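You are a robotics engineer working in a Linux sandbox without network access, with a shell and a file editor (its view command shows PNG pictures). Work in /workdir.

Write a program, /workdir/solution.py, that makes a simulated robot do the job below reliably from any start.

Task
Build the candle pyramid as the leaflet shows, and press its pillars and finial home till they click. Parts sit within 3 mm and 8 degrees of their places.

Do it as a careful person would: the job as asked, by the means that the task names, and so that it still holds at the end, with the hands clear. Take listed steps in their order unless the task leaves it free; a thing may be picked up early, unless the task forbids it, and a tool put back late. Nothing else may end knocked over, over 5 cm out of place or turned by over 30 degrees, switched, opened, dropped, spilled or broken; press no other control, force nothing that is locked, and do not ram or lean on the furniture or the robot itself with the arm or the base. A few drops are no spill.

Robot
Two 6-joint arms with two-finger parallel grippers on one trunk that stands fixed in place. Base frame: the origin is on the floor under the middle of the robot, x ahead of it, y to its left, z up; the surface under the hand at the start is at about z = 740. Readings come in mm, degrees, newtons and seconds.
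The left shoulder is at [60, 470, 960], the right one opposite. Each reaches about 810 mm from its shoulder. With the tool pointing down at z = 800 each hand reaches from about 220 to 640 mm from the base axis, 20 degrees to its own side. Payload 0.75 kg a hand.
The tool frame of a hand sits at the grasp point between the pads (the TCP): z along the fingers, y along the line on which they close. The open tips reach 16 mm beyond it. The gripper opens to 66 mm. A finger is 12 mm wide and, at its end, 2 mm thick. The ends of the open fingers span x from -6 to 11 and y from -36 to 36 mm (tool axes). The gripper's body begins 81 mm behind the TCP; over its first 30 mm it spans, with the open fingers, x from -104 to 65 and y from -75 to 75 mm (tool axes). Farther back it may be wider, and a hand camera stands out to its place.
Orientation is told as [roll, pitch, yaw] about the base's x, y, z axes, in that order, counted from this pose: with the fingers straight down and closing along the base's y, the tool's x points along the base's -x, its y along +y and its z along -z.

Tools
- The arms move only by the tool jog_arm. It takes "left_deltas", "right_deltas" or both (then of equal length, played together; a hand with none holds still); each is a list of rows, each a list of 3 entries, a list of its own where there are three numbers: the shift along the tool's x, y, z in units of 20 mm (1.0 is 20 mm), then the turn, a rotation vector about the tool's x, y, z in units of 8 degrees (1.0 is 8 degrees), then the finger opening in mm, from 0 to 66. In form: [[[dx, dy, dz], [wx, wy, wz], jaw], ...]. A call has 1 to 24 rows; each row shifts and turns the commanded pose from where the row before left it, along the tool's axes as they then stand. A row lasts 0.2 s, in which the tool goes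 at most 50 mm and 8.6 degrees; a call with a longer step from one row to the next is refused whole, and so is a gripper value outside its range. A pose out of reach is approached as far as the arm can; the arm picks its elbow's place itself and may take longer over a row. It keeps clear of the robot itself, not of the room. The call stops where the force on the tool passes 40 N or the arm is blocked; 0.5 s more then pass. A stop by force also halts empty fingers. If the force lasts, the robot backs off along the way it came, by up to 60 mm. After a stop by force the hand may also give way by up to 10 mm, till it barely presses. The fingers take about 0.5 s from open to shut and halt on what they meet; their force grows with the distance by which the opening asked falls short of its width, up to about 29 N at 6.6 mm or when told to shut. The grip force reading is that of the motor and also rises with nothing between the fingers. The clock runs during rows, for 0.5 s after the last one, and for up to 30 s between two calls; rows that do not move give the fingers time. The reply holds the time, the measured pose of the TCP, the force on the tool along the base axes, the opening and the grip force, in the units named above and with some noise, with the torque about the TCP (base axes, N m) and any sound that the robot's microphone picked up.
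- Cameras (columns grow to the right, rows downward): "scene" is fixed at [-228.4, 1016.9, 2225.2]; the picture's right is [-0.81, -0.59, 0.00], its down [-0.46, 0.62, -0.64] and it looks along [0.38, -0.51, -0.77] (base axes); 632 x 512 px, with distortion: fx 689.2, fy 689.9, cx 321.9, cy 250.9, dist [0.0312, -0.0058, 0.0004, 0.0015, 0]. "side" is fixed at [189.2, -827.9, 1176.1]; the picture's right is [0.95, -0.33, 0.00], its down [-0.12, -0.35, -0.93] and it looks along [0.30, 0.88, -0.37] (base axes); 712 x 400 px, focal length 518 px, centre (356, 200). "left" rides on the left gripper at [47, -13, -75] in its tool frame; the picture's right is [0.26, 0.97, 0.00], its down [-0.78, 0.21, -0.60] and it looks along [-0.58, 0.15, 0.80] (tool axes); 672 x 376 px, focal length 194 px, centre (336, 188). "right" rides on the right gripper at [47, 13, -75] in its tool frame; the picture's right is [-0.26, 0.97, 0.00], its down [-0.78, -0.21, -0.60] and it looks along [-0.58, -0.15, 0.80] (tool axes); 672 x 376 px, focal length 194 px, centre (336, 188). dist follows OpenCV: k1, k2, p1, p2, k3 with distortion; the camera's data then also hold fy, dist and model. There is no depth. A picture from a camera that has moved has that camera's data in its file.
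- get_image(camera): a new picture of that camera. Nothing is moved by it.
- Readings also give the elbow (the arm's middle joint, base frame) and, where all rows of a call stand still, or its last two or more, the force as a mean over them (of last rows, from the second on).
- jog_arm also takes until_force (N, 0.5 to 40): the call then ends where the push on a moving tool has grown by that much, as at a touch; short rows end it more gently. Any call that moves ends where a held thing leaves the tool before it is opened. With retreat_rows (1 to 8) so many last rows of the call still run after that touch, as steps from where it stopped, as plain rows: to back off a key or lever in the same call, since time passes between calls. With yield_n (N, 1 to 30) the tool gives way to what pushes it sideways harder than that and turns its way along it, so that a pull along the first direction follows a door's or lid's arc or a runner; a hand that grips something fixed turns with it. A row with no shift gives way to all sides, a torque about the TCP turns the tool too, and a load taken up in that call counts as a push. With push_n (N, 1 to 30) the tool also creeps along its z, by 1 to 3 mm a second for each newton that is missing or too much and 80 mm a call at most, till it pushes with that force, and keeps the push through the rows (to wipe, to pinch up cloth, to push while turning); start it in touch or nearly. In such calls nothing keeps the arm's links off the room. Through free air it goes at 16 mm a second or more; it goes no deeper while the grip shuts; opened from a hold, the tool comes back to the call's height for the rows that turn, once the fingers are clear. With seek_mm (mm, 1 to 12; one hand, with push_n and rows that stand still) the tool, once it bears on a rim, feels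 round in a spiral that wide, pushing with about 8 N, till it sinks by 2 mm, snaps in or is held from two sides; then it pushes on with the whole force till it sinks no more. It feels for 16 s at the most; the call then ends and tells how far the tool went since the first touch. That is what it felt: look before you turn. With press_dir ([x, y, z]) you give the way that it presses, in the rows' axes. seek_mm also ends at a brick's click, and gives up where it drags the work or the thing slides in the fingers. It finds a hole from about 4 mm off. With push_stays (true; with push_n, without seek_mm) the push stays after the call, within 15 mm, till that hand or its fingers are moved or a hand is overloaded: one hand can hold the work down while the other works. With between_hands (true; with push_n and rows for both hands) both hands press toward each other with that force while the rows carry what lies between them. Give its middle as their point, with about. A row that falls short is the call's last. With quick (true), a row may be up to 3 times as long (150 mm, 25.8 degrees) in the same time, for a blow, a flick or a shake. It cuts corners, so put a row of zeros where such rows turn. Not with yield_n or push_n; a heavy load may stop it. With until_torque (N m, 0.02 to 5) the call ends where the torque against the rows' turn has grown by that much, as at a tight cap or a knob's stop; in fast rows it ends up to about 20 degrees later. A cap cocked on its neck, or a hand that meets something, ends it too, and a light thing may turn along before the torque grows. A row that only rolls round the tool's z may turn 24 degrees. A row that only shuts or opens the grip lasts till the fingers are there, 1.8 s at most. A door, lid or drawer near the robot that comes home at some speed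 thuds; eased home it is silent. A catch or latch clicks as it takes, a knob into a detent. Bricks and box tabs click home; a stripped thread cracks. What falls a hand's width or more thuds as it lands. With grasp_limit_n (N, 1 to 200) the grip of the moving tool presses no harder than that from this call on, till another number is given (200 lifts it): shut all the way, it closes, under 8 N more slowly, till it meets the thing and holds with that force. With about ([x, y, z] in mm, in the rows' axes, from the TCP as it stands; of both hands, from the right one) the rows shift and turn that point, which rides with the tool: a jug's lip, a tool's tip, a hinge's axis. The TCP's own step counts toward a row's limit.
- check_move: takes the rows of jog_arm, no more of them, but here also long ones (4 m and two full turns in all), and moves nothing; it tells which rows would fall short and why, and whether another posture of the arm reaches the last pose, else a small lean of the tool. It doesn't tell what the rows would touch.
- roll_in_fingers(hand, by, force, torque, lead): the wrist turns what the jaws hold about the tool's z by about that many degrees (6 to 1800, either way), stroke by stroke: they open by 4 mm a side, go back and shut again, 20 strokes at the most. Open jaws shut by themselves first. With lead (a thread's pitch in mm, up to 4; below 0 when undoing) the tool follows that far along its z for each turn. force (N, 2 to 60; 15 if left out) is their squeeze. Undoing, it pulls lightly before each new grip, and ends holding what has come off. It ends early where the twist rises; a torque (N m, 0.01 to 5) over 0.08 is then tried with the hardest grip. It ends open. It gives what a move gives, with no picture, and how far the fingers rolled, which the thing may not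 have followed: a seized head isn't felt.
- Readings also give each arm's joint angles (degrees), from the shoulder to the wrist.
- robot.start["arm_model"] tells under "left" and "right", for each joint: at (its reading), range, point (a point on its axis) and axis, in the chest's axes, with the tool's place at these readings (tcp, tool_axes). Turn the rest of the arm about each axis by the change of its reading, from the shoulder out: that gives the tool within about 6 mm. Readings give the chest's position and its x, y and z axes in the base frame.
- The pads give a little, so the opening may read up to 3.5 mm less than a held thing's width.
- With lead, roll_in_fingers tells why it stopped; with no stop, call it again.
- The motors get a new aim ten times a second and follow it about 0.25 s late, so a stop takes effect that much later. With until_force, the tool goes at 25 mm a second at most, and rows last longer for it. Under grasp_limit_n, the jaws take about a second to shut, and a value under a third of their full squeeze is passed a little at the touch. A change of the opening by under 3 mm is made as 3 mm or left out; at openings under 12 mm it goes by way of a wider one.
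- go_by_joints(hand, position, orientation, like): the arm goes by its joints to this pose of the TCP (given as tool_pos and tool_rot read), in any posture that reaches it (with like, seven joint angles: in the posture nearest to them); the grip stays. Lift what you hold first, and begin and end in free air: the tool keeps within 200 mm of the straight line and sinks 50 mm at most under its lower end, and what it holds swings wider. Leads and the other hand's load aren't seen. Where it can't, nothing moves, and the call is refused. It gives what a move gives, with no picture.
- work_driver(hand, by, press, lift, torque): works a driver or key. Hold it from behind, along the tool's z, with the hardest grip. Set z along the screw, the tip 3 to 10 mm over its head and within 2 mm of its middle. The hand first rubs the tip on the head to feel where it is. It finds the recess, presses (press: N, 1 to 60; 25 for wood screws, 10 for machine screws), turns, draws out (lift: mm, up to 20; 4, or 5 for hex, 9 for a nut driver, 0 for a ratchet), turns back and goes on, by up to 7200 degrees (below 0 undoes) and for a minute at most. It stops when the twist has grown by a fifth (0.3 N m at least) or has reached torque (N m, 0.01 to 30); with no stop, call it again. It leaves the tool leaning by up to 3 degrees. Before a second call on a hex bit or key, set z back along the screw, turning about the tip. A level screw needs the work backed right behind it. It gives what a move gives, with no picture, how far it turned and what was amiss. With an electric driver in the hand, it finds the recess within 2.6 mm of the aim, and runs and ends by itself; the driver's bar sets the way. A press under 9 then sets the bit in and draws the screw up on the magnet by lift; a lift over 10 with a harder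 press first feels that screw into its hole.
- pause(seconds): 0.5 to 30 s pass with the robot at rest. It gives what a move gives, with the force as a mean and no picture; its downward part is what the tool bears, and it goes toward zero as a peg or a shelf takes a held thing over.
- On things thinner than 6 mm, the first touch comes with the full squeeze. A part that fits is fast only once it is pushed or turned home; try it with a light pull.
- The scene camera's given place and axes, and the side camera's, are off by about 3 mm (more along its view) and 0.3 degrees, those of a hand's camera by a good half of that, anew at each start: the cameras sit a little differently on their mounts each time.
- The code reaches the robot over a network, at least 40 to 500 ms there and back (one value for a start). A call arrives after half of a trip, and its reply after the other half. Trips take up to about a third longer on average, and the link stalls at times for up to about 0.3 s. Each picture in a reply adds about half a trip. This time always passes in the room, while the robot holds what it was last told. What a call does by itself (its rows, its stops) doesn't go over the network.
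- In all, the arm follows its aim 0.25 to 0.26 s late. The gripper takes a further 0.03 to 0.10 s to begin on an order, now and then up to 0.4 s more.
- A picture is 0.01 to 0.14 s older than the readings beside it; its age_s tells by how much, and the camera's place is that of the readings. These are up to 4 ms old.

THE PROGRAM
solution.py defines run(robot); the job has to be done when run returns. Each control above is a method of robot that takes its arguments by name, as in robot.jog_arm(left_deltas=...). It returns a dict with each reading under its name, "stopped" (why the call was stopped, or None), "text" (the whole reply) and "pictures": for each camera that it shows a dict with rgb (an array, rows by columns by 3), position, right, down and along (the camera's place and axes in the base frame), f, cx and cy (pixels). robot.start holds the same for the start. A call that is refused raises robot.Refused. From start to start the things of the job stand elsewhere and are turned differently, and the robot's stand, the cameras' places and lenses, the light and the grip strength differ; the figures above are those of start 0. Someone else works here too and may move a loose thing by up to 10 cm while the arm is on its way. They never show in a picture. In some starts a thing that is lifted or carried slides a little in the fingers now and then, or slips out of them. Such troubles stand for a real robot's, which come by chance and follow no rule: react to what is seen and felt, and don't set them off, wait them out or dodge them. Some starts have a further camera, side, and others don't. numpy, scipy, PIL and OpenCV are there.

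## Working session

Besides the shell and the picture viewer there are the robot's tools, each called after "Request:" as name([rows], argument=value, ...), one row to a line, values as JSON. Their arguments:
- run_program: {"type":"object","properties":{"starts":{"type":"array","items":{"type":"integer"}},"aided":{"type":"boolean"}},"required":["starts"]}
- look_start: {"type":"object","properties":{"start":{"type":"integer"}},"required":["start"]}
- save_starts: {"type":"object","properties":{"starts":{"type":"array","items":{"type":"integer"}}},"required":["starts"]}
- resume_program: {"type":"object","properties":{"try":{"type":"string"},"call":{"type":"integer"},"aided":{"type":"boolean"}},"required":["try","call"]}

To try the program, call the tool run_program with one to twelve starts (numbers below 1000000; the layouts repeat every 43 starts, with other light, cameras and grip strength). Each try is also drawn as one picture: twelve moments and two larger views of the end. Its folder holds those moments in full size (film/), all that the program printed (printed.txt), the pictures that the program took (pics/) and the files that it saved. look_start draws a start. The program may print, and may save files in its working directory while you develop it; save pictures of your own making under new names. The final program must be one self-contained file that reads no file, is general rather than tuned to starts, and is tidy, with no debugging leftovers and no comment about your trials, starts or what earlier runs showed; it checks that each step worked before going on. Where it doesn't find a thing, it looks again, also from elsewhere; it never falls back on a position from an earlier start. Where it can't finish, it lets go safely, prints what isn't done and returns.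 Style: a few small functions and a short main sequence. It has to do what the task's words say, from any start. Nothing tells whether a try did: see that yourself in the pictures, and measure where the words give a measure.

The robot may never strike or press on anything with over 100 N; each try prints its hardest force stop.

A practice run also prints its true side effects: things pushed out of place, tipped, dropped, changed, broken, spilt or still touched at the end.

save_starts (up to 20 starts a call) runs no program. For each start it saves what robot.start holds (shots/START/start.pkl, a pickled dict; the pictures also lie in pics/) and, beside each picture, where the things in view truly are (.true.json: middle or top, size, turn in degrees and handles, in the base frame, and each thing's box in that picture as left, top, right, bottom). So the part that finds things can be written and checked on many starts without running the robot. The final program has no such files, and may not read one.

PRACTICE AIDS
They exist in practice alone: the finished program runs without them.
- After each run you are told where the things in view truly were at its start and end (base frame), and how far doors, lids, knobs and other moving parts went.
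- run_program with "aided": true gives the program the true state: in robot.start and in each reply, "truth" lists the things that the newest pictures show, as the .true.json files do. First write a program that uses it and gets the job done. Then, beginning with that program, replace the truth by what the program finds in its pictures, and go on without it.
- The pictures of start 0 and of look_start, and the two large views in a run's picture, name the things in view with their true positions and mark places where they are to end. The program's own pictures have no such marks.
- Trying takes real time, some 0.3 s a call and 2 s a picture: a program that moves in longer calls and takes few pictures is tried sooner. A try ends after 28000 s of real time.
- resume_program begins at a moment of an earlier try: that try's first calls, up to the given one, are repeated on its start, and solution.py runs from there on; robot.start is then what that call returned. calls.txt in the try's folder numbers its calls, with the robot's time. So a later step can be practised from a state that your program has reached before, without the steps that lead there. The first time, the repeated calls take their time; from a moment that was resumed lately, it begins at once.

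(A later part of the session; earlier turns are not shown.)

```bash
        view.T = view.arm.camera.T
        return False

    def track(self, view, body):
        """Whether a view shows a body and what carries it, after allowing for them to have shifted or turned."""
        for link in body.lineage()[::-1]:
            if link.kind in ("turntable", "hub") and view.scores.get(link, (0,))[0] >= SEEN:
                yaw = best_yaw(link, [view], [rider for rider in self.riders(link) if rider.kind != "spindle"])
                if abs(yaw) > 4:
                    self.try_moved(view, link, turn("z", yaw), (0, 0, 0, 0, 0, 3))
            flat = link.kind in SUPPORTS
            if not self.confirm(view, link, np.multiply(FLAT, 0.7) if flat else NUDGE, None if flat else shift(*link.middle)):
                if link is body or flat:
                    return False
        return True

    def look_at(self, point, distance, arms=None):
        """Views of a point from several sides."""
        views = []
        for arm in arms or [min(self.arms, key=lambda arm: np.linalg.norm(arm.stand.T[:3, 3] - point))]:
            for swing, tilt in ((-45, 5), (0, -15), (45, 5)):
                T = tool_pose(0, 0, 0, bearing(point - arm.stand.T[:3, 3]) + swing, tilt)
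                stops = [shift(*point - T[:3, :3] @ [-0.7 * way, 0, 0.7 * way] + UP * rise) @ T
                         for way, rise in ((distance, 0), (distance, 50), (1.5 * distance, 0), (distance, 110))]
                obstacles = self.obstacles(arm.held)
                stop = next((T for T in stops if strain(arm.joints_for(T)) < 3 and hand_clearance(arm, T, obstacles) > 20), None)
                if stop is not None:
                    with contextlib.suppress(Trouble):
                        self.travel(arm, stop, None if arm.held else 66)
                        views.append(self.look(arm))
        return views

    def find_missing(self):
        """Look for lost things near where they last were, and then all over the table."""
        for body in list(self.missing):
            x, y = np.clip(body.middle[:2], (280, -520), (620, 520))
            views = self.look_at(np.array([x, y, TABLE_Z]), 200) if body in self.missing else []
            if views:
                self.search(views, (x - 200, x + 200, y - 200, y + 200))
        if self.missing:
            spots = [(x, y, TABLE_Z) for y in (-400, -150, 150, 400) for x in (350, 560)]
            self.search([view for spot in spots for view in self.look_at(np.array(spot), 200)])

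'''+s[b:]
s=s.replace('''class Workshop:''','''def pooled(scores, bodies):
    """The share of these bodies' edges that a view bears out."""
    counts, shares = np.array([scores.get(body, (0, 0.0)) for body in bodies]).T
    return counts @ shares / max(counts.sum(), 1)


class Workshop:''')
s=s.replace('''SEEN, BORNE_OUT''','''NUDGE = (5, 5, 2, 8, 8, 8)
SEEN, BORNE_OUT''',1)
s=s.replace('''            if found and body.kind in SUPPORTS:
                self.settle(body, None, laid_flat(found.T), FLAT)''','''            if found and body.kind in SUPPORTS:
                flipped = found.T[:3, 0] @ body.T[:3, 0] < 0
                self.settle(body, None, laid_flat(found.T) @ turn("z", 180 * flipped), FLAT)''')
open(p,'w').write(s)

p='src/p7_plan.py';s=open(p).read()
a=s.index("def path_slack");b=s.index("    slack = np.inf")
s=s[:a]+'''def hand_clearance(arm, T, obstacles):
    """How far a hand and its load would be from things, with the tool at this pose."""
    gap = obstacles.clearance(hand_shape(round(arm.width if arm.held else arm.opening)), T)
    return min(gap, obstacles.clearance(arm.held.shape, T @ arm.held.local)) if arm.held else gap


def path_slack(arm, points, obstacles):
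    """By how much a joint path is clearer of things than it should be: 20 mm, less near its ends."""
    poses = [arm.pose_at(q) for q in [points[0], *paced(points, 70, 4)]]
    ends = [(T[:3, 3], hand_clearance(arm, T, obstacles) - 2) for T in (poses[0], poses[-1])]
'''+s[b:].replace("clearance(poses[k]) - needed","hand_clearance(arm, poses[k], obstacles) - needed")
open(p,'w').write(s)
p='lib.py';s=open(p).read()
s=s.replace("import re,math,","import re,copy,collections,contextlib,math,")
a=s.index("def dev_slide");b=s.index("def dev_step")
s=s[:a]+'''def dev_follow(arm,error,heading,free):
    R=DEV['R']
    if R:
        R.note(what='go',side=arm.side,error=error,q=arm.q.copy(),aim=arm.aim.copy(),heading=heading,trim=arm.trim.copy(),free=free,held=arm.held and arm.held.kind)
        if free and (arm.astray or abs(error).max()>1.5): R.pr('  astray',error)
'''+'''def dev_step(shop,name):
    R=DEV['R'];log('STEP',name)
    if R:
        for a in shop.arms:a.robot=None
        pickle.dump(shop,open(f'ck{R.n}.pkl','wb'))
        for a in shop.arms:a.robot=R
'''
open(p,'w').write(s)
EOF
cat > src/p9_skills.py <<'EOF'
# ---------------------------------------------------------------- picking and placing

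IN_HAND = (0.8, 0.3, 0.8, 1.2, 2.5, 1.2)
SLIP = (4, 0.4, 6, 3, 12, 3)
PECKS = [(0, 0), (0, 0), (1, 0), (-1, 0), (0, 1), (0, -1), (2, 0), (-2, 0)]
PRESS_FORCES = (8, 14, 20, 25, 30, 34)


def close_in(shop, plan, part):
    """Bring the open fingers round a part under the camera's eye."""
    arm, grip = plan.arm, plan.grip
    shop.travel(arm, exits(part.T @ grip.T)[0], grip.opening)
    for distance in (16, 0):
        view = shop.look(arm)
        log("  near", part.kind, view.scores.get(part), step_between(arm.tool.T, part.T @ grip.T))  #dev
        if not shop.track(view, part):
            shop.lose(shop.one("base") if not shop.track(view, shop.one("base")) else part)
            raise Trouble("it isn't where it was")
        arm.slide(part.T @ grip.T @ shift(0, 0, -distance))
    if np.linalg.norm(step_between(arm.tool.T, part.T @ grip.T)[:3]) > 2:
        arm.slide(part.T @ grip.T)
    log("  close", step_between(np.eye(4), inverse(arm.tool.T) @ part.T @ grip.T))  #dev
    arm.grip = grip


def shut(arm):
    """Shut the fingers, and check that they have met what they should."""
    arm.set_opening(0)
    log("  width", arm.width, arm.grip.width)  #dev
    if abs(arm.width + 1 - arm.grip.width) > 3.5:
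        raise Trouble("the grip missed")


def back_off(arm):
    """Open the fingers and draw them back."""
    arm.set_opening(arm.grip.opening)
    arm.held = arm.grip = None
    arm.slide(exits(arm.tool.T)[0])


def pick(shop, plan, part):
    """Grip a part and lift it."""
    arm, grip = plan.arm, plan.grip
    close_in(shop, plan, part)
    shut(arm)
    pads = arm.tool.T @ grip.pads
    aside = (inverse(pads) @ part.T @ grip.T @ grip.pads)[1, 3]
    lift = max(LIFT, ENTRY[part.kind] + 10) if shop.one("base") in part.lineage()[1:] else LIFT
    shop.settle(part, arm.tool, shift(*-aside * pads[:3, 1]) @ part.T, IN_HAND, pads)
    arm.held, part.seat = part, None
    arm.slide(shift(0, 0, 20 if part.kind == "base" else lift) @ arm.tool.T, 90, free=False)
    watch(shop, arm)


def watch(shop, arm, target=None):
    """Look at the held part and at what it is going onto; follow it if it has slid in the fingers."""
    part, pads = arm.held, arm.tool.T @ arm.grip.pads
    shop.belief.loosen(part, np.multiply(IN_HAND, 0.2), pads)
    before = part.local  #dev
    view = shop.look(arm)
    if arm.width < 1.5:
        raise Trouble("it slipped out of the fingers")
    if not shop.confirm(view, part, SLIP, pads) and not find_in_hand(shop, view):
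        raise Trouble("it has shifted in the fingers")
    log("  held", view.scores.get(part), step_between(before @ shift(*part.shape.middle), part.local @ shift(*part.shape.middle)), arm.width, view.scores.get(target))  #dev
    if target and not shop.track(view, target) and not shop.track(view, shop.one("base")):
        shop.lose(shop.one("base"))
        raise Trouble("the base isn't where it was")


def find_in_hand(shop, view):
    """Find a held part again that has slid or swung far in the fingers."""
    arm, part = view.arm, view.arm.held
    pads = arm.tool.T @ arm.grip.pads
    for drop, swing in itertools.product((0, 8, 16), (0, 20, -20, 45, -45)):
        T = shift(0, 0, -drop) @ pads @ turn("y", swing) @ inverse(pads) @ part.T
        if shop.try_moved(view, part, inverse(part.T) @ T, SLIP, pads):
            return True
    return False


def carry(shop, arm, places, target):
    """Bring the held part over the place that suits the hold best; returns its index and the part's turn there."""
    part = arm.held
    entry = ENTRY[part.kind] if target else 0
    visits = Visits(arm, arm.grip.at(inverse(part.local)), part, equal_poses(part, places), entry + HOVER)
    end = visits.best(shop.obstacles(part))[1]
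    if end is None:
        return None
    k = min(range(len(places)), key=lambda k: np.linalg.norm(places[k][:3, 3] - end[:3, 3]))
    log("  carry", k, arm.joints_for(end @ inverse(part.local)).round())  #dev
    shop.travel(arm, end @ shift(0, 0, entry + HOVER) @ inverse(part.local))
    watch(shop, arm, target)
    return k, inverse(places[k]) @ end


def thread(shop, arm, target, place, mouth):
    """Get the held part into the mouth of a hole that lies this high over its place, in light pecks."""
    part = arm.held

    def move(height, aside, speed=80, free=True):
        arm.slide(shift(*aside) @ place() @ shift(0, 0, mouth + height) @ inverse(part.local), speed, free)

    def miss(aside):
        return apply(inverse(place()), part.T[:3, 3] - aside) - UP * mouth
    for ahead, across in PECKS:
        sight = unit((part.T[:3, 3] - arm.camera.T[:3, 3]) * [1, 1, 0])
        aside = ahead * sight + across * np.cross(UP, sight)
        for tries, height in enumerate((7, 3, 2.6, 2.3, 2, 2, 2)):
            move(height, aside, free=height + mouth > ENTRY[part.kind])
            if tries < 2:
                watch(shop, arm, target)
            log("  hover", miss(aside), step_between(place(), part.T)[3:])  #dev
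            if tries and np.linalg.norm(miss(aside)[:2]) < 0.45 + 0.1 * tries and miss(aside)[2] < 4.5:
                break
        move(-7, aside, 40, free=False)
        log("  peck", (ahead, across), miss(0), arm.force)  #dev
        if miss(0)[2] < -3.5:
            return
    raise Trouble("it doesn't go in")


def lower(arm, place):
    """Lower the held part till it bears lightly."""
    height = apply(inverse(place), arm.held.T[:3, 3])[2]
    arm.slide(shift(*place[:3, 2] * -(height + 4)) @ arm.tool.T, 40, free=False)
    log("  down", step_between(place, arm.held.T), arm.force)  #dev


def let_go(shop, arm, parent):
    """Leave the held part where it is; returns whether it is then seen there."""
    part = arm.held
    if part.kind in SUPPORTS:
        shop.settle(part, None, laid_flat(part.T), np.multiply(FLAT, 0.3))
    else:
        shop.settle(part, parent, part.T, (0.7, 0.7, 1, 2, 2, 2))
    arm.held = None
    unsettle(shop, parent)
    back_off(arm)
    view = shop.look(arm)
    seen = shop.track(view, part)
    log("  left", view.scores.get(part), seen)  #dev
    return seen


def unsettle(shop, body):
    """Allow for a body, and what carries it, having been moved a little by a touch."""
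    for link in body.lineage() if body else []:
        shop.belief.loosen(link, (0.5, 0.5, 0, 0, 0, 0.5) if link.kind == "base" else (0.2, 0.2, 0.1, 0.4, 0.4, 3))


def holder(shop, part):
    return next((arm for arm in shop.arms if arm.held is part), None)


def set_down(shop, part, places):
    """Take a part to one of some places on the table."""
    if not holder(shop, part):
        plan = plan_transfer(shop.arms, part, places, shop.obstacles(part))
        if not plan.arm:
            raise Trouble("no grip would do")
        pick(shop, plan, part)
    arm = holder(shop, part)
    chosen = carry(shop, arm, places, None)
    if not chosen:
        raise Trouble("there is no place to put it down")
    place = places[chosen[0]] @ chosen[1]
    arm.slide(shift(0, 0, 6) @ place @ inverse(part.local), 80)
    arm.slide(shift(0, 0, -3) @ place @ inverse(part.local), 40, free=False)
    if not let_go(shop, arm, None):
        shop.lose(part)
        raise Trouble("it didn't stay where it was put")


def resting_places(shop, part):
    """Poses in which a part could be put down, well clear of the other things."""
    xy = np.mgrid[300:620:20, -480:481:20].reshape(2, -1).T
    others = np.vstack([apply(body.T, body.shape.skin(8)[0]) for body in shop.bodies if body is not part])
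    room = cKDTree(others[others[:, 2] > BOARD_Z + 1, :2]).query(xy)[0] - part.shape.radius
    floors = [floor_heights(shop.bodies, xy + 0.9 * part.shape.radius * np.array(way)) for way in np.ndindex(3, 3) - np.ones(2)]
    room[(np.ptp(floors, axis=0) > 0) | (floors[4] > BOARD_Z) | ~shop.on_table(xy, part.shape.radius + 15)] = -1
    worth = np.minimum(room, 50) + np.minimum(np.linalg.norm(xy - shop.one("base").T[:2, 3], axis=1), 260) / 3
    worth -= np.linalg.norm(xy - part.middle[:2], axis=1) / 15 + np.abs(xy[:, 0] - 420) / 10
    places = []
    for _ in range(3):
        k = np.where(room > 4, worth, -np.inf).argmax()
        places += [shift(*xy[k], floors[4][k]) @ T for T in resting_poses(part.kind, 45) if room[k] > 4]
        room[np.linalg.norm(xy - xy[k], axis=1) < 90] = -1
    return [T for T in places if T[2, 2] < 0.99 or part.kind in ("turntable", "hub", "yoke")]


def lay_handier(shop, part, seats):
    """Lay a part down so that it can be taken to a seat from there; returns whether there was such a way."""
    obstacles, options = shop.obstacles(part), []
    for T in resting_places(shop, part):
        if plan_transfer(shop.arms, part, [T], obstacles).cost < AWKWARD:
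            options.append((plan_transfer(shop.arms, Body(part.kind, T), seats, obstacles).cost, T))
    cost, T = min(options, key=lambda option: option[0], default=(np.inf, None))
    log("  handier", len(options), cost)  #dev
    if cost < AWKWARD:
        set_down(shop, part, [T])
    return cost < AWKWARD


# ---------------------------------------------------------------- the pyramid

AWKWARD = 7.0
SEAT = 15.8
SEATS = {
    "turntable": ("base", [shift(0, 0, SEAT)]),
    "fir": ("turntable", [shift(0, 0, PLATE) @ FIGURE_SOCKETS[0]]),
    "toadstool": ("turntable", [shift(0, 0, PLATE) @ FIGURE_SOCKETS[1]]),
    "snowman": ("turntable", [shift(0, 0, PLATE) @ FIGURE_SOCKETS[2]]),
    "candle": ("base", [shift(*at, SEAT) for at in CUPS]),
    "pillar": ("base", [shift(*at, SEAT) for at in PILLAR_SOCKETS]),
    "yoke": ("base", [shift(0, 0, SEAT + 114)]),
    "spindle": ("turntable", [shift(0, 0, PLATE)]),
    "hub": ("spindle", [shift(0, 0, 121.7)]),
    "vane": ("hub", [shift(0, 0, 19) @ slot for slot in SLOTS]),
    "finial": ("hub", [shift(0, 0, 19)]),
}


def seat_pose(shop, kind, k):
    """Where a part of this kind belongs, as the things that hold it now stand."""
    parent, seats = SEATS[kind]
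    T = shop.one(parent).T @ seats[k]
    if kind == "yoke":
        a, b = (apply(pillar.T, UP * 114) for pillar in sorted(shop.all("pillar"), key=lambda pillar: pillar.seat))
        return shift(*(a + b) / 2) @ turn("z", bearing(a - b))
    if kind == "spindle":
        axis = apply(shop.one("yoke").T, UP * 5) - T[:3, 3]
        return pose(T[:3, 3], Rotation.align_vectors([axis], [T[:3, 2]])[0].as_matrix() @ T[:3, :3])
    return T


def free_seats(shop, kind):
    return [k for k in range(len(SEATS[kind][1])) if all(part.seat != k for part in shop.all(kind))]


def sits(shop, part, k):
    """Whether a part is where it belongs."""
    x, y, z = apply(inverse(seat_pose(shop, part.kind, k)), part.T[:3, 3])
    tilt = angle_between(seat_pose(shop, part.kind, k)[:3, 2], part.T[:3, 2])
    log("SITS", part.kind, np.array([x, y, z, tilt]))  #dev
    return math.hypot(x, y) < 2.5 and z < (5 if part.kind in PRESS_GRIPS else 2.5) and tilt < 6.5


def best_plan(shop, parts):
    """The part that is best taken to a free seat next, and the plan for it."""
    seats = [seat_pose(shop, parts[0].kind, k) for k in free_seats(shop, parts[0].kind)]
    lying = [part for part in parts if part.T[2, 2] < 0.9]
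    plans = [(part, plan_transfer(shop.arms, part, seats, shop.obstacles(part))) for part in lying or parts]
    return min(plans, key=lambda option: option[1].cost)


def turn_rotor(shop, parts):
    """Turn the rotor so that one of these vanes can be put in; returns whether there was such a way."""
    hub = shop.one("hub")
    for angle in (30, -30, 60, -60, 90, -90, 120, -120):
        with turned_by(hub, angle):
            if best_plan(shop, parts)[1].cost > AWKWARD:
                continue
        step = float(np.clip(angle, -60, 60))
        spin = hub.T @ turn("z", step) @ inverse(hub.T)
        plans = [(vane, plan_transfer(shop.arms, vane, [spin @ vane.T], shop.obstacles(vane), ROOT_GRIPS))
                 for vane in shop.riders(hub) if vane.kind == "vane"]
        vane, plan = min(plans, key=lambda option: option[1].cost, default=(None, Plan()))
        log("  rotor", angle, plan.cost)  #dev
        if plan.arm:
            close_in(shop, plan, vane)
            arm = plan.arm
            arm.set_opening(plan.grip.width + 4)
            arc = [hub.T @ turn("z", share * step) @ vane.local @ plan.grip.T for share in np.linspace(0, 1, 9)[1:]]
            arm.follow([arm.joints_for(T) for T in arc], 40, free=False)
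            hub.local = hub.local @ turn("z", step)
            shop.belief.loosen(hub, (0.3, 0.3, 0.1, 0.5, 0.5, 6))
            back_off(arm)
            shop.track(shop.look(arm), hub)
            return True
    return False


@contextlib.contextmanager
def turned_by(body, angle):
    before = body.local
    body.local = before @ turn("z", angle)
    try:
        yield
    finally:
        body.local = before


def fit_part(shop, parts):
    """Put one of these like parts into its place."""
    kind = parts[0].kind
    target, free = shop.one(SEATS[kind][0]), free_seats(shop, kind)
    part = next((part for part in parts if holder(shop, part)), None)
    if not part:
        part, plan = best_plan(shop, parts)
        log("PLAN", kind, plan.arm and plan.arm.side, round(plan.cost, 2), *([(plan.grip.T @ plan.grip.pads)[:3, 3], plan.grip.T[:3, 2], plan.arm.joints_for(part.T @ plan.grip.T).round()] if plan.arm else []))  #dev
        if plan.cost > AWKWARD:
            if kind == "vane" and turn_rotor(shop, parts) or lay_handier(shop, part, [seat_pose(shop, kind, k) for k in free]):
                return
        if not plan.arm:
            raise Trouble("no grip would do")
        pick(shop, plan, part)
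    arm = holder(shop, part)
    chosen = carry(shop, arm, [seat_pose(shop, kind, k) for k in free], target)
    if not chosen:
        return set_down(shop, part, resting_places(shop, part))
    k, spin = free[chosen[0]], chosen[1]

    def place():
        return seat_pose(shop, kind, k) @ spin
    for mouth in (ENTRY[kind], 19.5) if kind == "spindle" else (ENTRY[kind],):
        thread(shop, arm, target, place, mouth)
    clicks = arm.clicks
    lower(arm, place())
    watch(shop, arm, target)
    if not let_go(shop, arm, target):
        shop.lose(part)
        raise Trouble("it didn't stay in its place")
    if not sits(shop, part, k):
        raise Trouble("it doesn't sit right")
    part.seat, part.clicked = k, arm.clicks > clicks


def press_home(shop, part):
    """Press a pillar or the finial down till it clicks."""
    plan = plan_transfer(shop.arms, part, [part.T], shop.obstacles(part), PRESS_GRIPS[part.kind])
    log("PRESS", part.kind, plan.arm and plan.arm.side, round(plan.cost, 2), *([plan.grip.T[:3, 2], plan.arm.joints_for(part.T @ plan.grip.T).round()] if plan.arm else []))  #dev
    if not plan.arm:
        raise Trouble("no grip would do")
    arm, clicks = plan.arm, plan.arm.clicks
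    close_in(shop, plan, part)
    shut(arm)
    try:
        arm.push_down(PRESS_FORCES, 9)
    finally:
        part.clicked = arm.clicks > clicks
        shop.belief.loosen(part, (0.4, 0.4, 2, 1, 1, 0))
        unsettle(shop, part.parent)
    back_off(arm)
    shop.track(shop.look(arm), part)
    sits(shop, part, part.seat)  #dev
    if not part.clicked:
        raise Trouble("it didn't click")


def base_spot(shop):
    """A place for the base that both arms reach well, and that is clear of the other things."""
    xy = np.mgrid[330:600:6, -120:140:6].reshape(2, -1).T
    xy = xy[shop.on_table(xy, 102)]
    cost = sum((np.maximum(np.linalg.norm(xy - SHOULDERS[side][:2], axis=1) - easy, 0) / 50) ** 2
               for side, easy in (("left", 520), ("right", 560)))
    for body in shop.bodies:
        if body.kind != "base":
            gap = cKDTree(apply(body.T, body.shape.skin(8)[0])[:, :2]).query(xy)[0] - 98
            cost += np.where(gap < 8, 100, 0 if body.kind in SUPPORTS else np.maximum(60 - gap, 0) / 20)
    return xy[cost.argmin()]


def place_base(shop, base):
    """Stand the base where both arms can build on it."""
    spot = base_spot(shop)
    if holder(shop, base) or np.linalg.norm(base.T[:2, 3] - spot) > 15 or abs(bearing(base.T[:3, 0]) % 180 - 135) > 25:
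        set_down(shop, base, [shift(*spot, TABLE_Z) @ turn("z", yaw) for yaw in (-45, -33, -57)])
    base.seat = 0


def next_step(shop):
    """The first step of the leaflet that isn't done: its name, a function and what that works on."""
    base = shop.one("base")
    if base.seat is None and not shop.riders(base):
        return "the base", place_base, base
    for kind in SEATS:
        if kind in DEV.get("skip", ()):  #dev
            continue  #dev
        loose = [part for part in shop.all(kind) if part.seat is None]
        for part in shop.all(kind):
            if kind in PRESS_GRIPS and part.seat is not None and not part.clicked:
                return f"the click of {kind} {len(shop.all(kind)) - len(loose)}", press_home, part
        if loose:
            return f"{kind} {len(shop.all(kind)) - len(loose) + 1}", fit_part, loose
    return None


def recover(shop):
    """Get the hands clear after some trouble, and find what has got lost."""
    for arm in shop.arms:
        with contextlib.suppress(Trouble):
            if arm.held and arm.width < 1.5:
                shop.lose(arm.held)
                arm.held = None
            if arm.held:
                arm.slide(shift(0, 0, 25) @ arm.tool.T, 80, free=False)
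            elif arm.grip:
                back_off(arm)
    shop.find_missing()


def build(shop):
    """Work through the leaflet; returns the name of the step that couldn't be done, if any."""
    tries = collections.Counter()
    while step := next_step(shop):
        name, action, subject = step
        tries[name] += 1
        dev_step(shop, name)  #dev
        if tries[name] > 6 or shop.missing:
            return name
        try:
            action(shop, subject)
        except Trouble as trouble:
            log("TROUBLE", name, trouble)  #dev
            recover(shop)
    return None
EOF
python3 - <<'EOF'
p='/workdir/src/p6_fit.py';s=open(p).read()
s=s.replace('def resting_poses(kind):','def resting_poses(kind, step=10):').replace('else range(0, 360, 10)','else range(0, 360, step)')
open(p,'w').write(s)
p='/workdir/src/p7_plan.py';s=open(p).read()
a=s.index("def vane_grips");b=s.index("GRIPS = {")
s=s[:a]+'''ROOT_GRIPS = [Grip(shift(x, 0, 11) @ turn("z", flip), lean, 5, abs(abs(lean) - 15) / 40 + abs(x - 8) / 10, 8)
              for x in (8, 16) for flip in (0, 180) for lean in range(-48, 49, 6)]
EDGE_GRIPS = [Grip(shift(17, side * y, 9.2) @ turn("x", -90 * side) @ turn("z", flip), lean, 18.3, 2 + y / 3, 14)
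              for side in (1, -1) for flip in (0, 180) for y in (0, 1.5) for lean in range(-54, 55, 6)]
'''+s[b:].replace('vane_grips()','ROOT_GRIPS + EDGE_GRIPS')
open(p,'w').write(s)
p='/workdir/lib.py';s=open(p).read()
s=s.replace("from scipy.spatial.transform import Rotation","from scipy.spatial.transform import Rotation\nfrom scipy.spatial import cKDTree")
open(p,'w').write(s)
EOF
cat > /tmp/mock.py <<'EOF'
from t14 import *
class Mock:
    """kinematic robot: follows its command exactly"""
    def __init__(s,shop):
        s.shop=shop;s.cmd={a.side:joint_frames(a.aim)[-1] for a in shop.arms};s.t=0;s.calls=0;s.pushing=False;s.head=0
    def jog_arm(s,**k):
        a=[a for a in s.shop.arms if a.side+'_deltas' in k][0];h=a.side
        for d,w,o in k[h+'_deltas']:
            assert np.linalg.norm(d)<=2.5 and np.linalg.norm(w)*8<=8.6,(d,w)
            s.cmd[h]=s.cmd[h]@nudged(np.eye(4),np.r_[np.array(d)*20,np.array(w)*8]);s.t+=.2
        s.t+=.8;s.calls+=1;u=joint_solution(s.cmd[h]);mid,half=friction_band(a.q if abs(u-a.q).max()<1 else u);q=np.clip(a.q,u-mid-half,u-mid+half)
        if s.pushing: q=a.q
        if a.held and a.held.kind in SEATS and s.down: q=a.joints_for(shift(0,0,4)@a.pose_at(q))
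        T=shift(*SHOULDERS[h])@joint_frames(q)[-1]
        return {h+'_tool_pos':T[:3,3],h+'_tool_rot':Rotation.from_matrix(T[:3,:3]*[-1,1,-1]).as_euler('xyz',degrees=True),h+'_width':o if o else a.grip.width-1,h+'_contact_force':[0,0,0],'stopped':None,'text':'heard: snap' if s.pushing else ''}
    down=False
class V: scores={}
def mockshop(s):
    shop=pickle.load(open(f'/tmp/shop{s}.pkl','rb'));M=Mock(shop)
    for a in shop.arms:
        a.robot=M;a.astray=False;a.assume(a.joints_for(own_side(a,*SURVEY[-1])));a.trim*=0;a.aim=a.q+a.lead(a.q,0);M.cmd[a.side]=joint_frames(a.aim)[-1]
    def look(arm): M.t+=.7;return V()
    shop.look=look
    return shop,M
_push=Arm.push_down
def pd(a,*x): a.robot.pushing=True;_push(a,*x);a.robot.pushing=False
Arm.push_down=pd
_lower=lib.lower
def lw(a,p): a.robot.down=True;_lower(a,p);a.robot.down=False
lib.G['lower']=lw
_lg=lib.let_go
def lg2(shop,arm,parent):
    part=arm.held;r=_lg(shop,arm,parent)
    if parent is None and part.kind!='base': part.local=shift(0,0,3)@part.local
    return r
lib.G['let_go']=lg2
def scatter(shop,seed,n):
    """new random poses for the finial, hub and n loose vanes"""
    rng=np.random.default_rng(seed);board=shop.one('left board');V_=shop.all('vane')
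    for v,st in zip(V_,VANE_STANDS): shop.settle(v,board,board.T@st,(1,.5,.3,2,2,2))
    loose=[V_[i] for i in rng.choice(6,n,replace=False)]+[shop.one('finial')]
    for b in loose: shop.lose(b)
    for b in loose:
        ob=Obstacles([x for x in shop.bodies if x.kind!='left board'])
        while 1:
            P=[T for T in resting_poses(b.kind) if T[2,2]<.9];xy=apply(board.T,[rng.uniform(-215,90),rng.uniform(-130,150),0])[:2]
            T=shift(*xy,floor_heights(shop.bodies,xy[None])[0])@P[rng.integers(len(P))]
            if ob.distance(b.shape,T)>3 and shop.on_table(xy[None],25)[0] and Obstacles([board]).distance(b.shape,shift(0,0,1)@T)>0: break
        shop.settle(b,None,T,(1,1,1,2,2,2))
if __name__=='__main__':
    keep=sys.argv[2].split(',')
    def lg(*a):
        if a[0].strip() in keep: print('%.1f'%(time.time()-t0),*a)
    lib.G['log']=lg
    for s in eval(sys.argv[1]):
        shop,M=mockshop(s%100)
        if s>=100: scatter(shop,s,s//100%5)
        t0=time.time();r=build(shop);print('==',s,r,'cpu %.0f sim %.0f calls %d'%(time.time()-t0,M.t,M.calls),shop.one('base').T[:2,3],flush=True)
EOF
cd /tmp; export OMP_NUM_THREADS=1 OPENBLAS_NUM_THREADS=1; python3 t14.py "(35,1,4,5,7)" > a.txt & python3 t14.py "(11,18,21,22,37)" | cut -c1-60; wait; cut -c1-60 a.txt; python3 mock.py "(7,)" PLAN,TROUBLE,PRESS,rotor,handier
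```

```text
11 10.5s [] base e1 t0 turn e2 t1 hub e3 t15 vane e2 [ 0.17 
18 10.9s [] base e3 t0 turn e2 t1 hub e4 t0 vane e99 [-0.15 
21 10.0s [] base e3 t0 turn e2 t1 hub e3 t13 vane e99 [ 0.14
22 10.6s [] base e8 t0 turn e8 t0 hub e6 t0 vane e6 [-0.09 -
37 9.9s [] base e9 t0 turn e9 t22 hub e9 t2 vane e99 [ 0.24 
35 11.8s [] base e2 t0 turn e2 t0 hub e3 t0 vane e2 [ 0.02 -
1 9.1s [] base e19 t0 turn e10 t1 hub e15 t0 vane e10 [ 0.06
4 11.0s [] base e5 t0 turn e4 t1 hub e3 t0 vane e2 [ 0.01 -0
5 9.9s [] base e3 t0 turn e3 t1 hub e4 t16 vane e4 [ 0.14 -0
7 10.3s [] base e0 t0 turn e1 t1 hub e1 t0 vane e2 [ 0.01 -0
0.6 PLAN turntable left 0.63 [ 0.  0. 35.] [ 0.33 -0.33 -0.88] [-68.  57.  54.   5.  41.  -5.]
0.8 PLAN fir right 0.76 [-0.  0. 34.] [ 0.33 -0.33 -0.88] [ 57.  22. 123. -38.  47. 131.]
1.5 PLAN toadstool right 0.95 [ 0. -0. 34.] [-0.    0.47 -0.88] [  16.   25.  118.   44.   38. -114.]
2.4 PLAN snowman right 1.02 [-0. -0. 36.] [ 0.33 -0.33 -0.88] [ 43.  49.  69. -33.  63. 104.]
3.3 PLAN candle right 0.42 [ 0. -0. 52.] [ 0.24  0.24 -0.94] [42. 41. 78. -1. 39. -3.]
4.0 PLAN candle right 0.47 [ 0. -0. 52.] [ 0.17  0.3  -0.94] [ 34.  35.  89.  12.  36. -34.]
4.4 PLAN candle right 0.63 [-0.  0. 52.] [ 0.51 -0.14 -0.85] [ 42.  32. 100. -47.  39.  93.]
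4.7 PLAN candle right 0.68 [-0. -0. 52.] [ 0.12  0.45 -0.88] [ 15.  28. 107.  40.  36. -91.]
4.9 TROUBLE candle 4 it doesn't sit right
5.1 PLAN candle left 0.45 [ 0.  0. 52.] [ 0.24 -0.24 -0.94] [-44.  36.  87.  -9.  38.  26.]
5.4 PLAN pillar right 0.18 [  0.   0. 103.] [ 0.33  0.33 -0.88] [ 36.  45.  63.   4.  43. -11.]
5.7 PRESS pillar right 0.78 [ 0.18  0.18 -0.97] [54. 45. 54. -1. 64. -4.]
5.8 PLAN pillar right 0.23 [  0.  -0. 103.] [ 0.45  0.12 -0.88] [ 32.  35.  82. -16.  36.  28.]
6.3 TROUBLE pillar 2 it doesn't sit right
6.4 PLAN pillar right 0.18 [  0.   0. 103.] [ 0.45  0.12 -0.88] [ 66.  41.  71.   3.  40. -10.]
6.6 PRESS pillar right 0.79 [ 0.25  0.07 -0.97] [67. 48. 49.  0. 67. -7.]
6.7 PLAN yoke left 0.81 [-22.    0.    5.5] [ 0.14 -0.   -0.99] [-15.  33. 102.   4.  38. -17.]
7.5 PLAN spindle right 1.23 [ -0.  -0. 130.] [ 0.41  0.23 -0.88] [ 19.  25.  92.   7.  36. -15.]
7.7 TROUBLE spindle 1 it doesn't sit right
8.3 PLAN spindle right 1.2 [ -0.  -0. 130.] [ 0.41  0.23 -0.88] [61. 37. 67. -4. 50.  4.]
8.4 TROUBLE spindle 1 it doesn't sit right
9.0 PLAN spindle right 1.2 [ -0.  -0. 130.] [ 0.41  0.23 -0.88] [61. 37. 67. -4. 50.  4.]
9.5 PLAN hub left 1.26 [ 0.  0. 11.] [ 0.  0. -1.] [-32.  20. 128.   1.  33.  -2.]
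9.9 PLAN vane left 7.12 [17.  -0.   9.2] [-0.59  0.81 -0.  ] [-29.  28. 142.  69.  50. -35.]
10.1   rotor 30 infTraceback (most recent call last):
  File "/tmp/mock.py", line 58, in <module>
    t0=time.time();r=build(shop);print('==',s,r,'cpu %.0f sim %.0f calls %d'%(time.time()-t0,M.t,M.calls),shop.one('base').T[:2,3],flush=True)
                     ~~~~~^^^^^^
  File "/workdir/src/p9_skills.py", line 413, in build
    action(shop, subject)
    ~~~~~~^^^^^^^^^^^^^^^
  File "/workdir/src/p9_skills.py", line 303, in fit_part
    if kind == "vane" and turn_rotor(shop, parts) or lay_handier(shop, part, [seat_pose(shop, kind, k) for k in free]):
                                                     ~~~~~~~~~~~^^^^^^^^^^^^^^^^^^^^^^^^^^^^^^^^^^^^^^^^^^^^^^^^^^^^^^
  File "/workdir/src/p9_skills.py", line 195, in lay_handier
    for T in resting_places(shop, part):
             ~~~~~~~~~~~~~~^^^^^^^^^^^^
  File "/workdir/src/p9_skills.py", line 180, in resting_places
    floors = [floor_heights(shop.bodies, xy + 0.9 * part.shape.radius * np.array(way)) for way in np.ndindex(3, 3) - np.ones(2)]
                                                                                                  ~~~~~~~~~~~~~~~~~^~~~~~~~~~~~
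TypeError: unsupported operand type(s) for -: 'ndindex' and 'float'
```

```bash
cd /workdir; ls; wc -l src/*; cat lib.py; cat /tmp/sol_010.py; cat rec.py
```

```text
__pycache__
arm.pkl
armfit.py
ba.pkl
ba.py
coldata.pkl
coldata2.pkl
colours.json
colours_old.json
dev0.py
fric.py
gain.pkl
kin.py
lib.py
pics
rec.py
runs
shots
solution.py
src
start0
tools.py
traincol.py
v
vt.py
   65 src/p1_geo.py
  117 src/p2_shapes.py
   54 src/p3_parts.txt
   99 src/p3z_nodes.py
  186 src/p4_view.py
  222 src/p5_arm.py
  269 src/p6_fit.py
  213 src/p7_plan.py
  260 src/p8_shop.py
  417 src/p9_skills.py
 1902 total
import re,copy,collections,contextlib,math,numpy as np,cv2,json,os,itertools,functools,glob
from scipy.spatial.transform import Rotation
from scipy.spatial import cKDTree
cv2.setNumThreads(1)
G=globals()
def src(n): return open(os.environ.get('SRC','/workdir/src')+'/'+n).read()
def _ex(n): exec(compile(src(n).replace('~','') if n.endswith('txt') else src(n),'/workdir/src/'+n,'exec'),G)
for n in ('p1_geo.py','p2_shapes.py','p3_parts.txt'): _ex(n)
SOLIDS['other finger']=mirrored(SOLIDS['finger'])
SHAPES={k:Shape(v) for k,v in SOLIDS.items()}
PIXEL_OFFSET=0.5
RGB=np.array([(150,172,150),(85,45,25),(205,175,105),(205,195,150),(200,195,188),(160,30,25),(25,80,35),(170,120,30),(45,30,15),(22,22,20)],float)
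LIGHTNESS=np.log(RGB.mean(1))
COLOURS=json.load(open('/workdir/colours.json'))
for n in sorted(os.listdir(os.environ.get('SRC','/workdir/src'))):
    if n>'p3z' and n.endswith('.py'): _ex(n)
COLOUR_FIT=colour_table()
DEV=dict(R=None,quiet=False)
def log(*a):
    R=DEV['R']
    if R: R.pr(*a)
    elif not DEV['quiet']: print(*a)
def dev_look(shop,arm,view,doubted):
    R=DEV['R']
    if R:
        R.note(what='look',side=arm.side,T=view.T.copy(),gain=arm.gain,bodies=[(b.kind,b.T.copy(),view.scores.get(b),b is arm.held) for b in shop.bodies+arm.fingers],q=arm.q.copy(),tool=arm.tool.T.copy())
        d=[(b.kind,int(view.scores[b][0]),round(float(view.scores[b][1]),2)) for b in doubted if 'finger' not in b.kind]
        if d: R.pr('   doubted',*d)
np.set_printoptions(precision=2,suppress=True,linewidth=200,legacy='1.25')
import pickle
def dev_follow(arm,error,heading,free):
    R=DEV['R']
    if R:
        R.note(what='go',side=arm.side,error=error,q=arm.q.copy(),aim=arm.aim.copy(),heading=heading,trim=arm.trim.copy(),free=free,held=arm.held and arm.held.kind)
        if free and (arm.astray or abs(error).max()>1.5): R.pr('  astray',error)
def dev_step(shop,name):
    R=DEV['R'];log('STEP',name)
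    if R:
        for a in shop.arms:a.robot=None
        pickle.dump(shop,open(f'ck{R.n}.pkl','wb'))
        for a in shop.arms:a.robot=R
import sys; sys.path.insert(0,'/workdir')
from lib import *
from rec import Rec
import traceback
def run(robot):
    R=DEV['R']=Rec(robot);start=int(os.getcwd().split('start')[-1])
    keep={7:(0,1,2,3,4),11:(0,1,2,3,4),5:(0,5,6,7,8),21:(0,5,6,7,8)}.get(start,(0,1,9,10,11,12,13,14,20))
    DEV['skip']=[k for k in range(21) if k not in keep]
    try:
        shop=Workshop(R);shop.survey();build(shop)
    except Exception: R.pr(traceback.format_exc())
    print('ok',R.t)
import pickle,time,os,sys
class Rec:
    """records every call to log.pk"""
    def __init__(s,robot):
        s.robot=robot;s.start=robot.start;s.Refused=robot.Refused;s.f=open('log.pk','wb');s.n=0;s.t=robot.start.get('t',0);s.t0=time.time();s.put(dict(name='start',reply=dict(robot.start)))
        s.out=open('out.txt','w')
    def put(s,x): pickle.dump(x,s.f);s.f.flush()
    def pr(s,*a): print('[%d %.0f %.0f]'%(s.n,s.t,time.time()-s.t0),*a,file=s.out,flush=True)
    def note(s,**k): s.put(dict(name='note',n=s.n,**k))
    def __getattr__(s,name):
        def call(**k):
            try: r=getattr(s.robot,name)(**k)
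            except s.Refused as e:
                s.pr('REFUSED',name,e);s.put(dict(name=name,args=k,refused=str(e)));raise
            s.n+=1;s.t=r.get('t',s.t);s.put(dict(name=name,args=k,reply=dict(r),n=s.n))
            x=[l for l in r['text'].split('\n') if not l.startswith(('left_','right_','chest','t:','left joints','right joints'))]
            if name!='get_image' and (x or r['stopped']): s.pr('>>',r['stopped'],*x)
            return r
        return call
def records(run):
    f=open(f'/workdir/runs/{run}/log.pk','rb')
    while 1:
        try: yield pickle.load(f)
        except (EOFError,pickle.UnpicklingError): return
```

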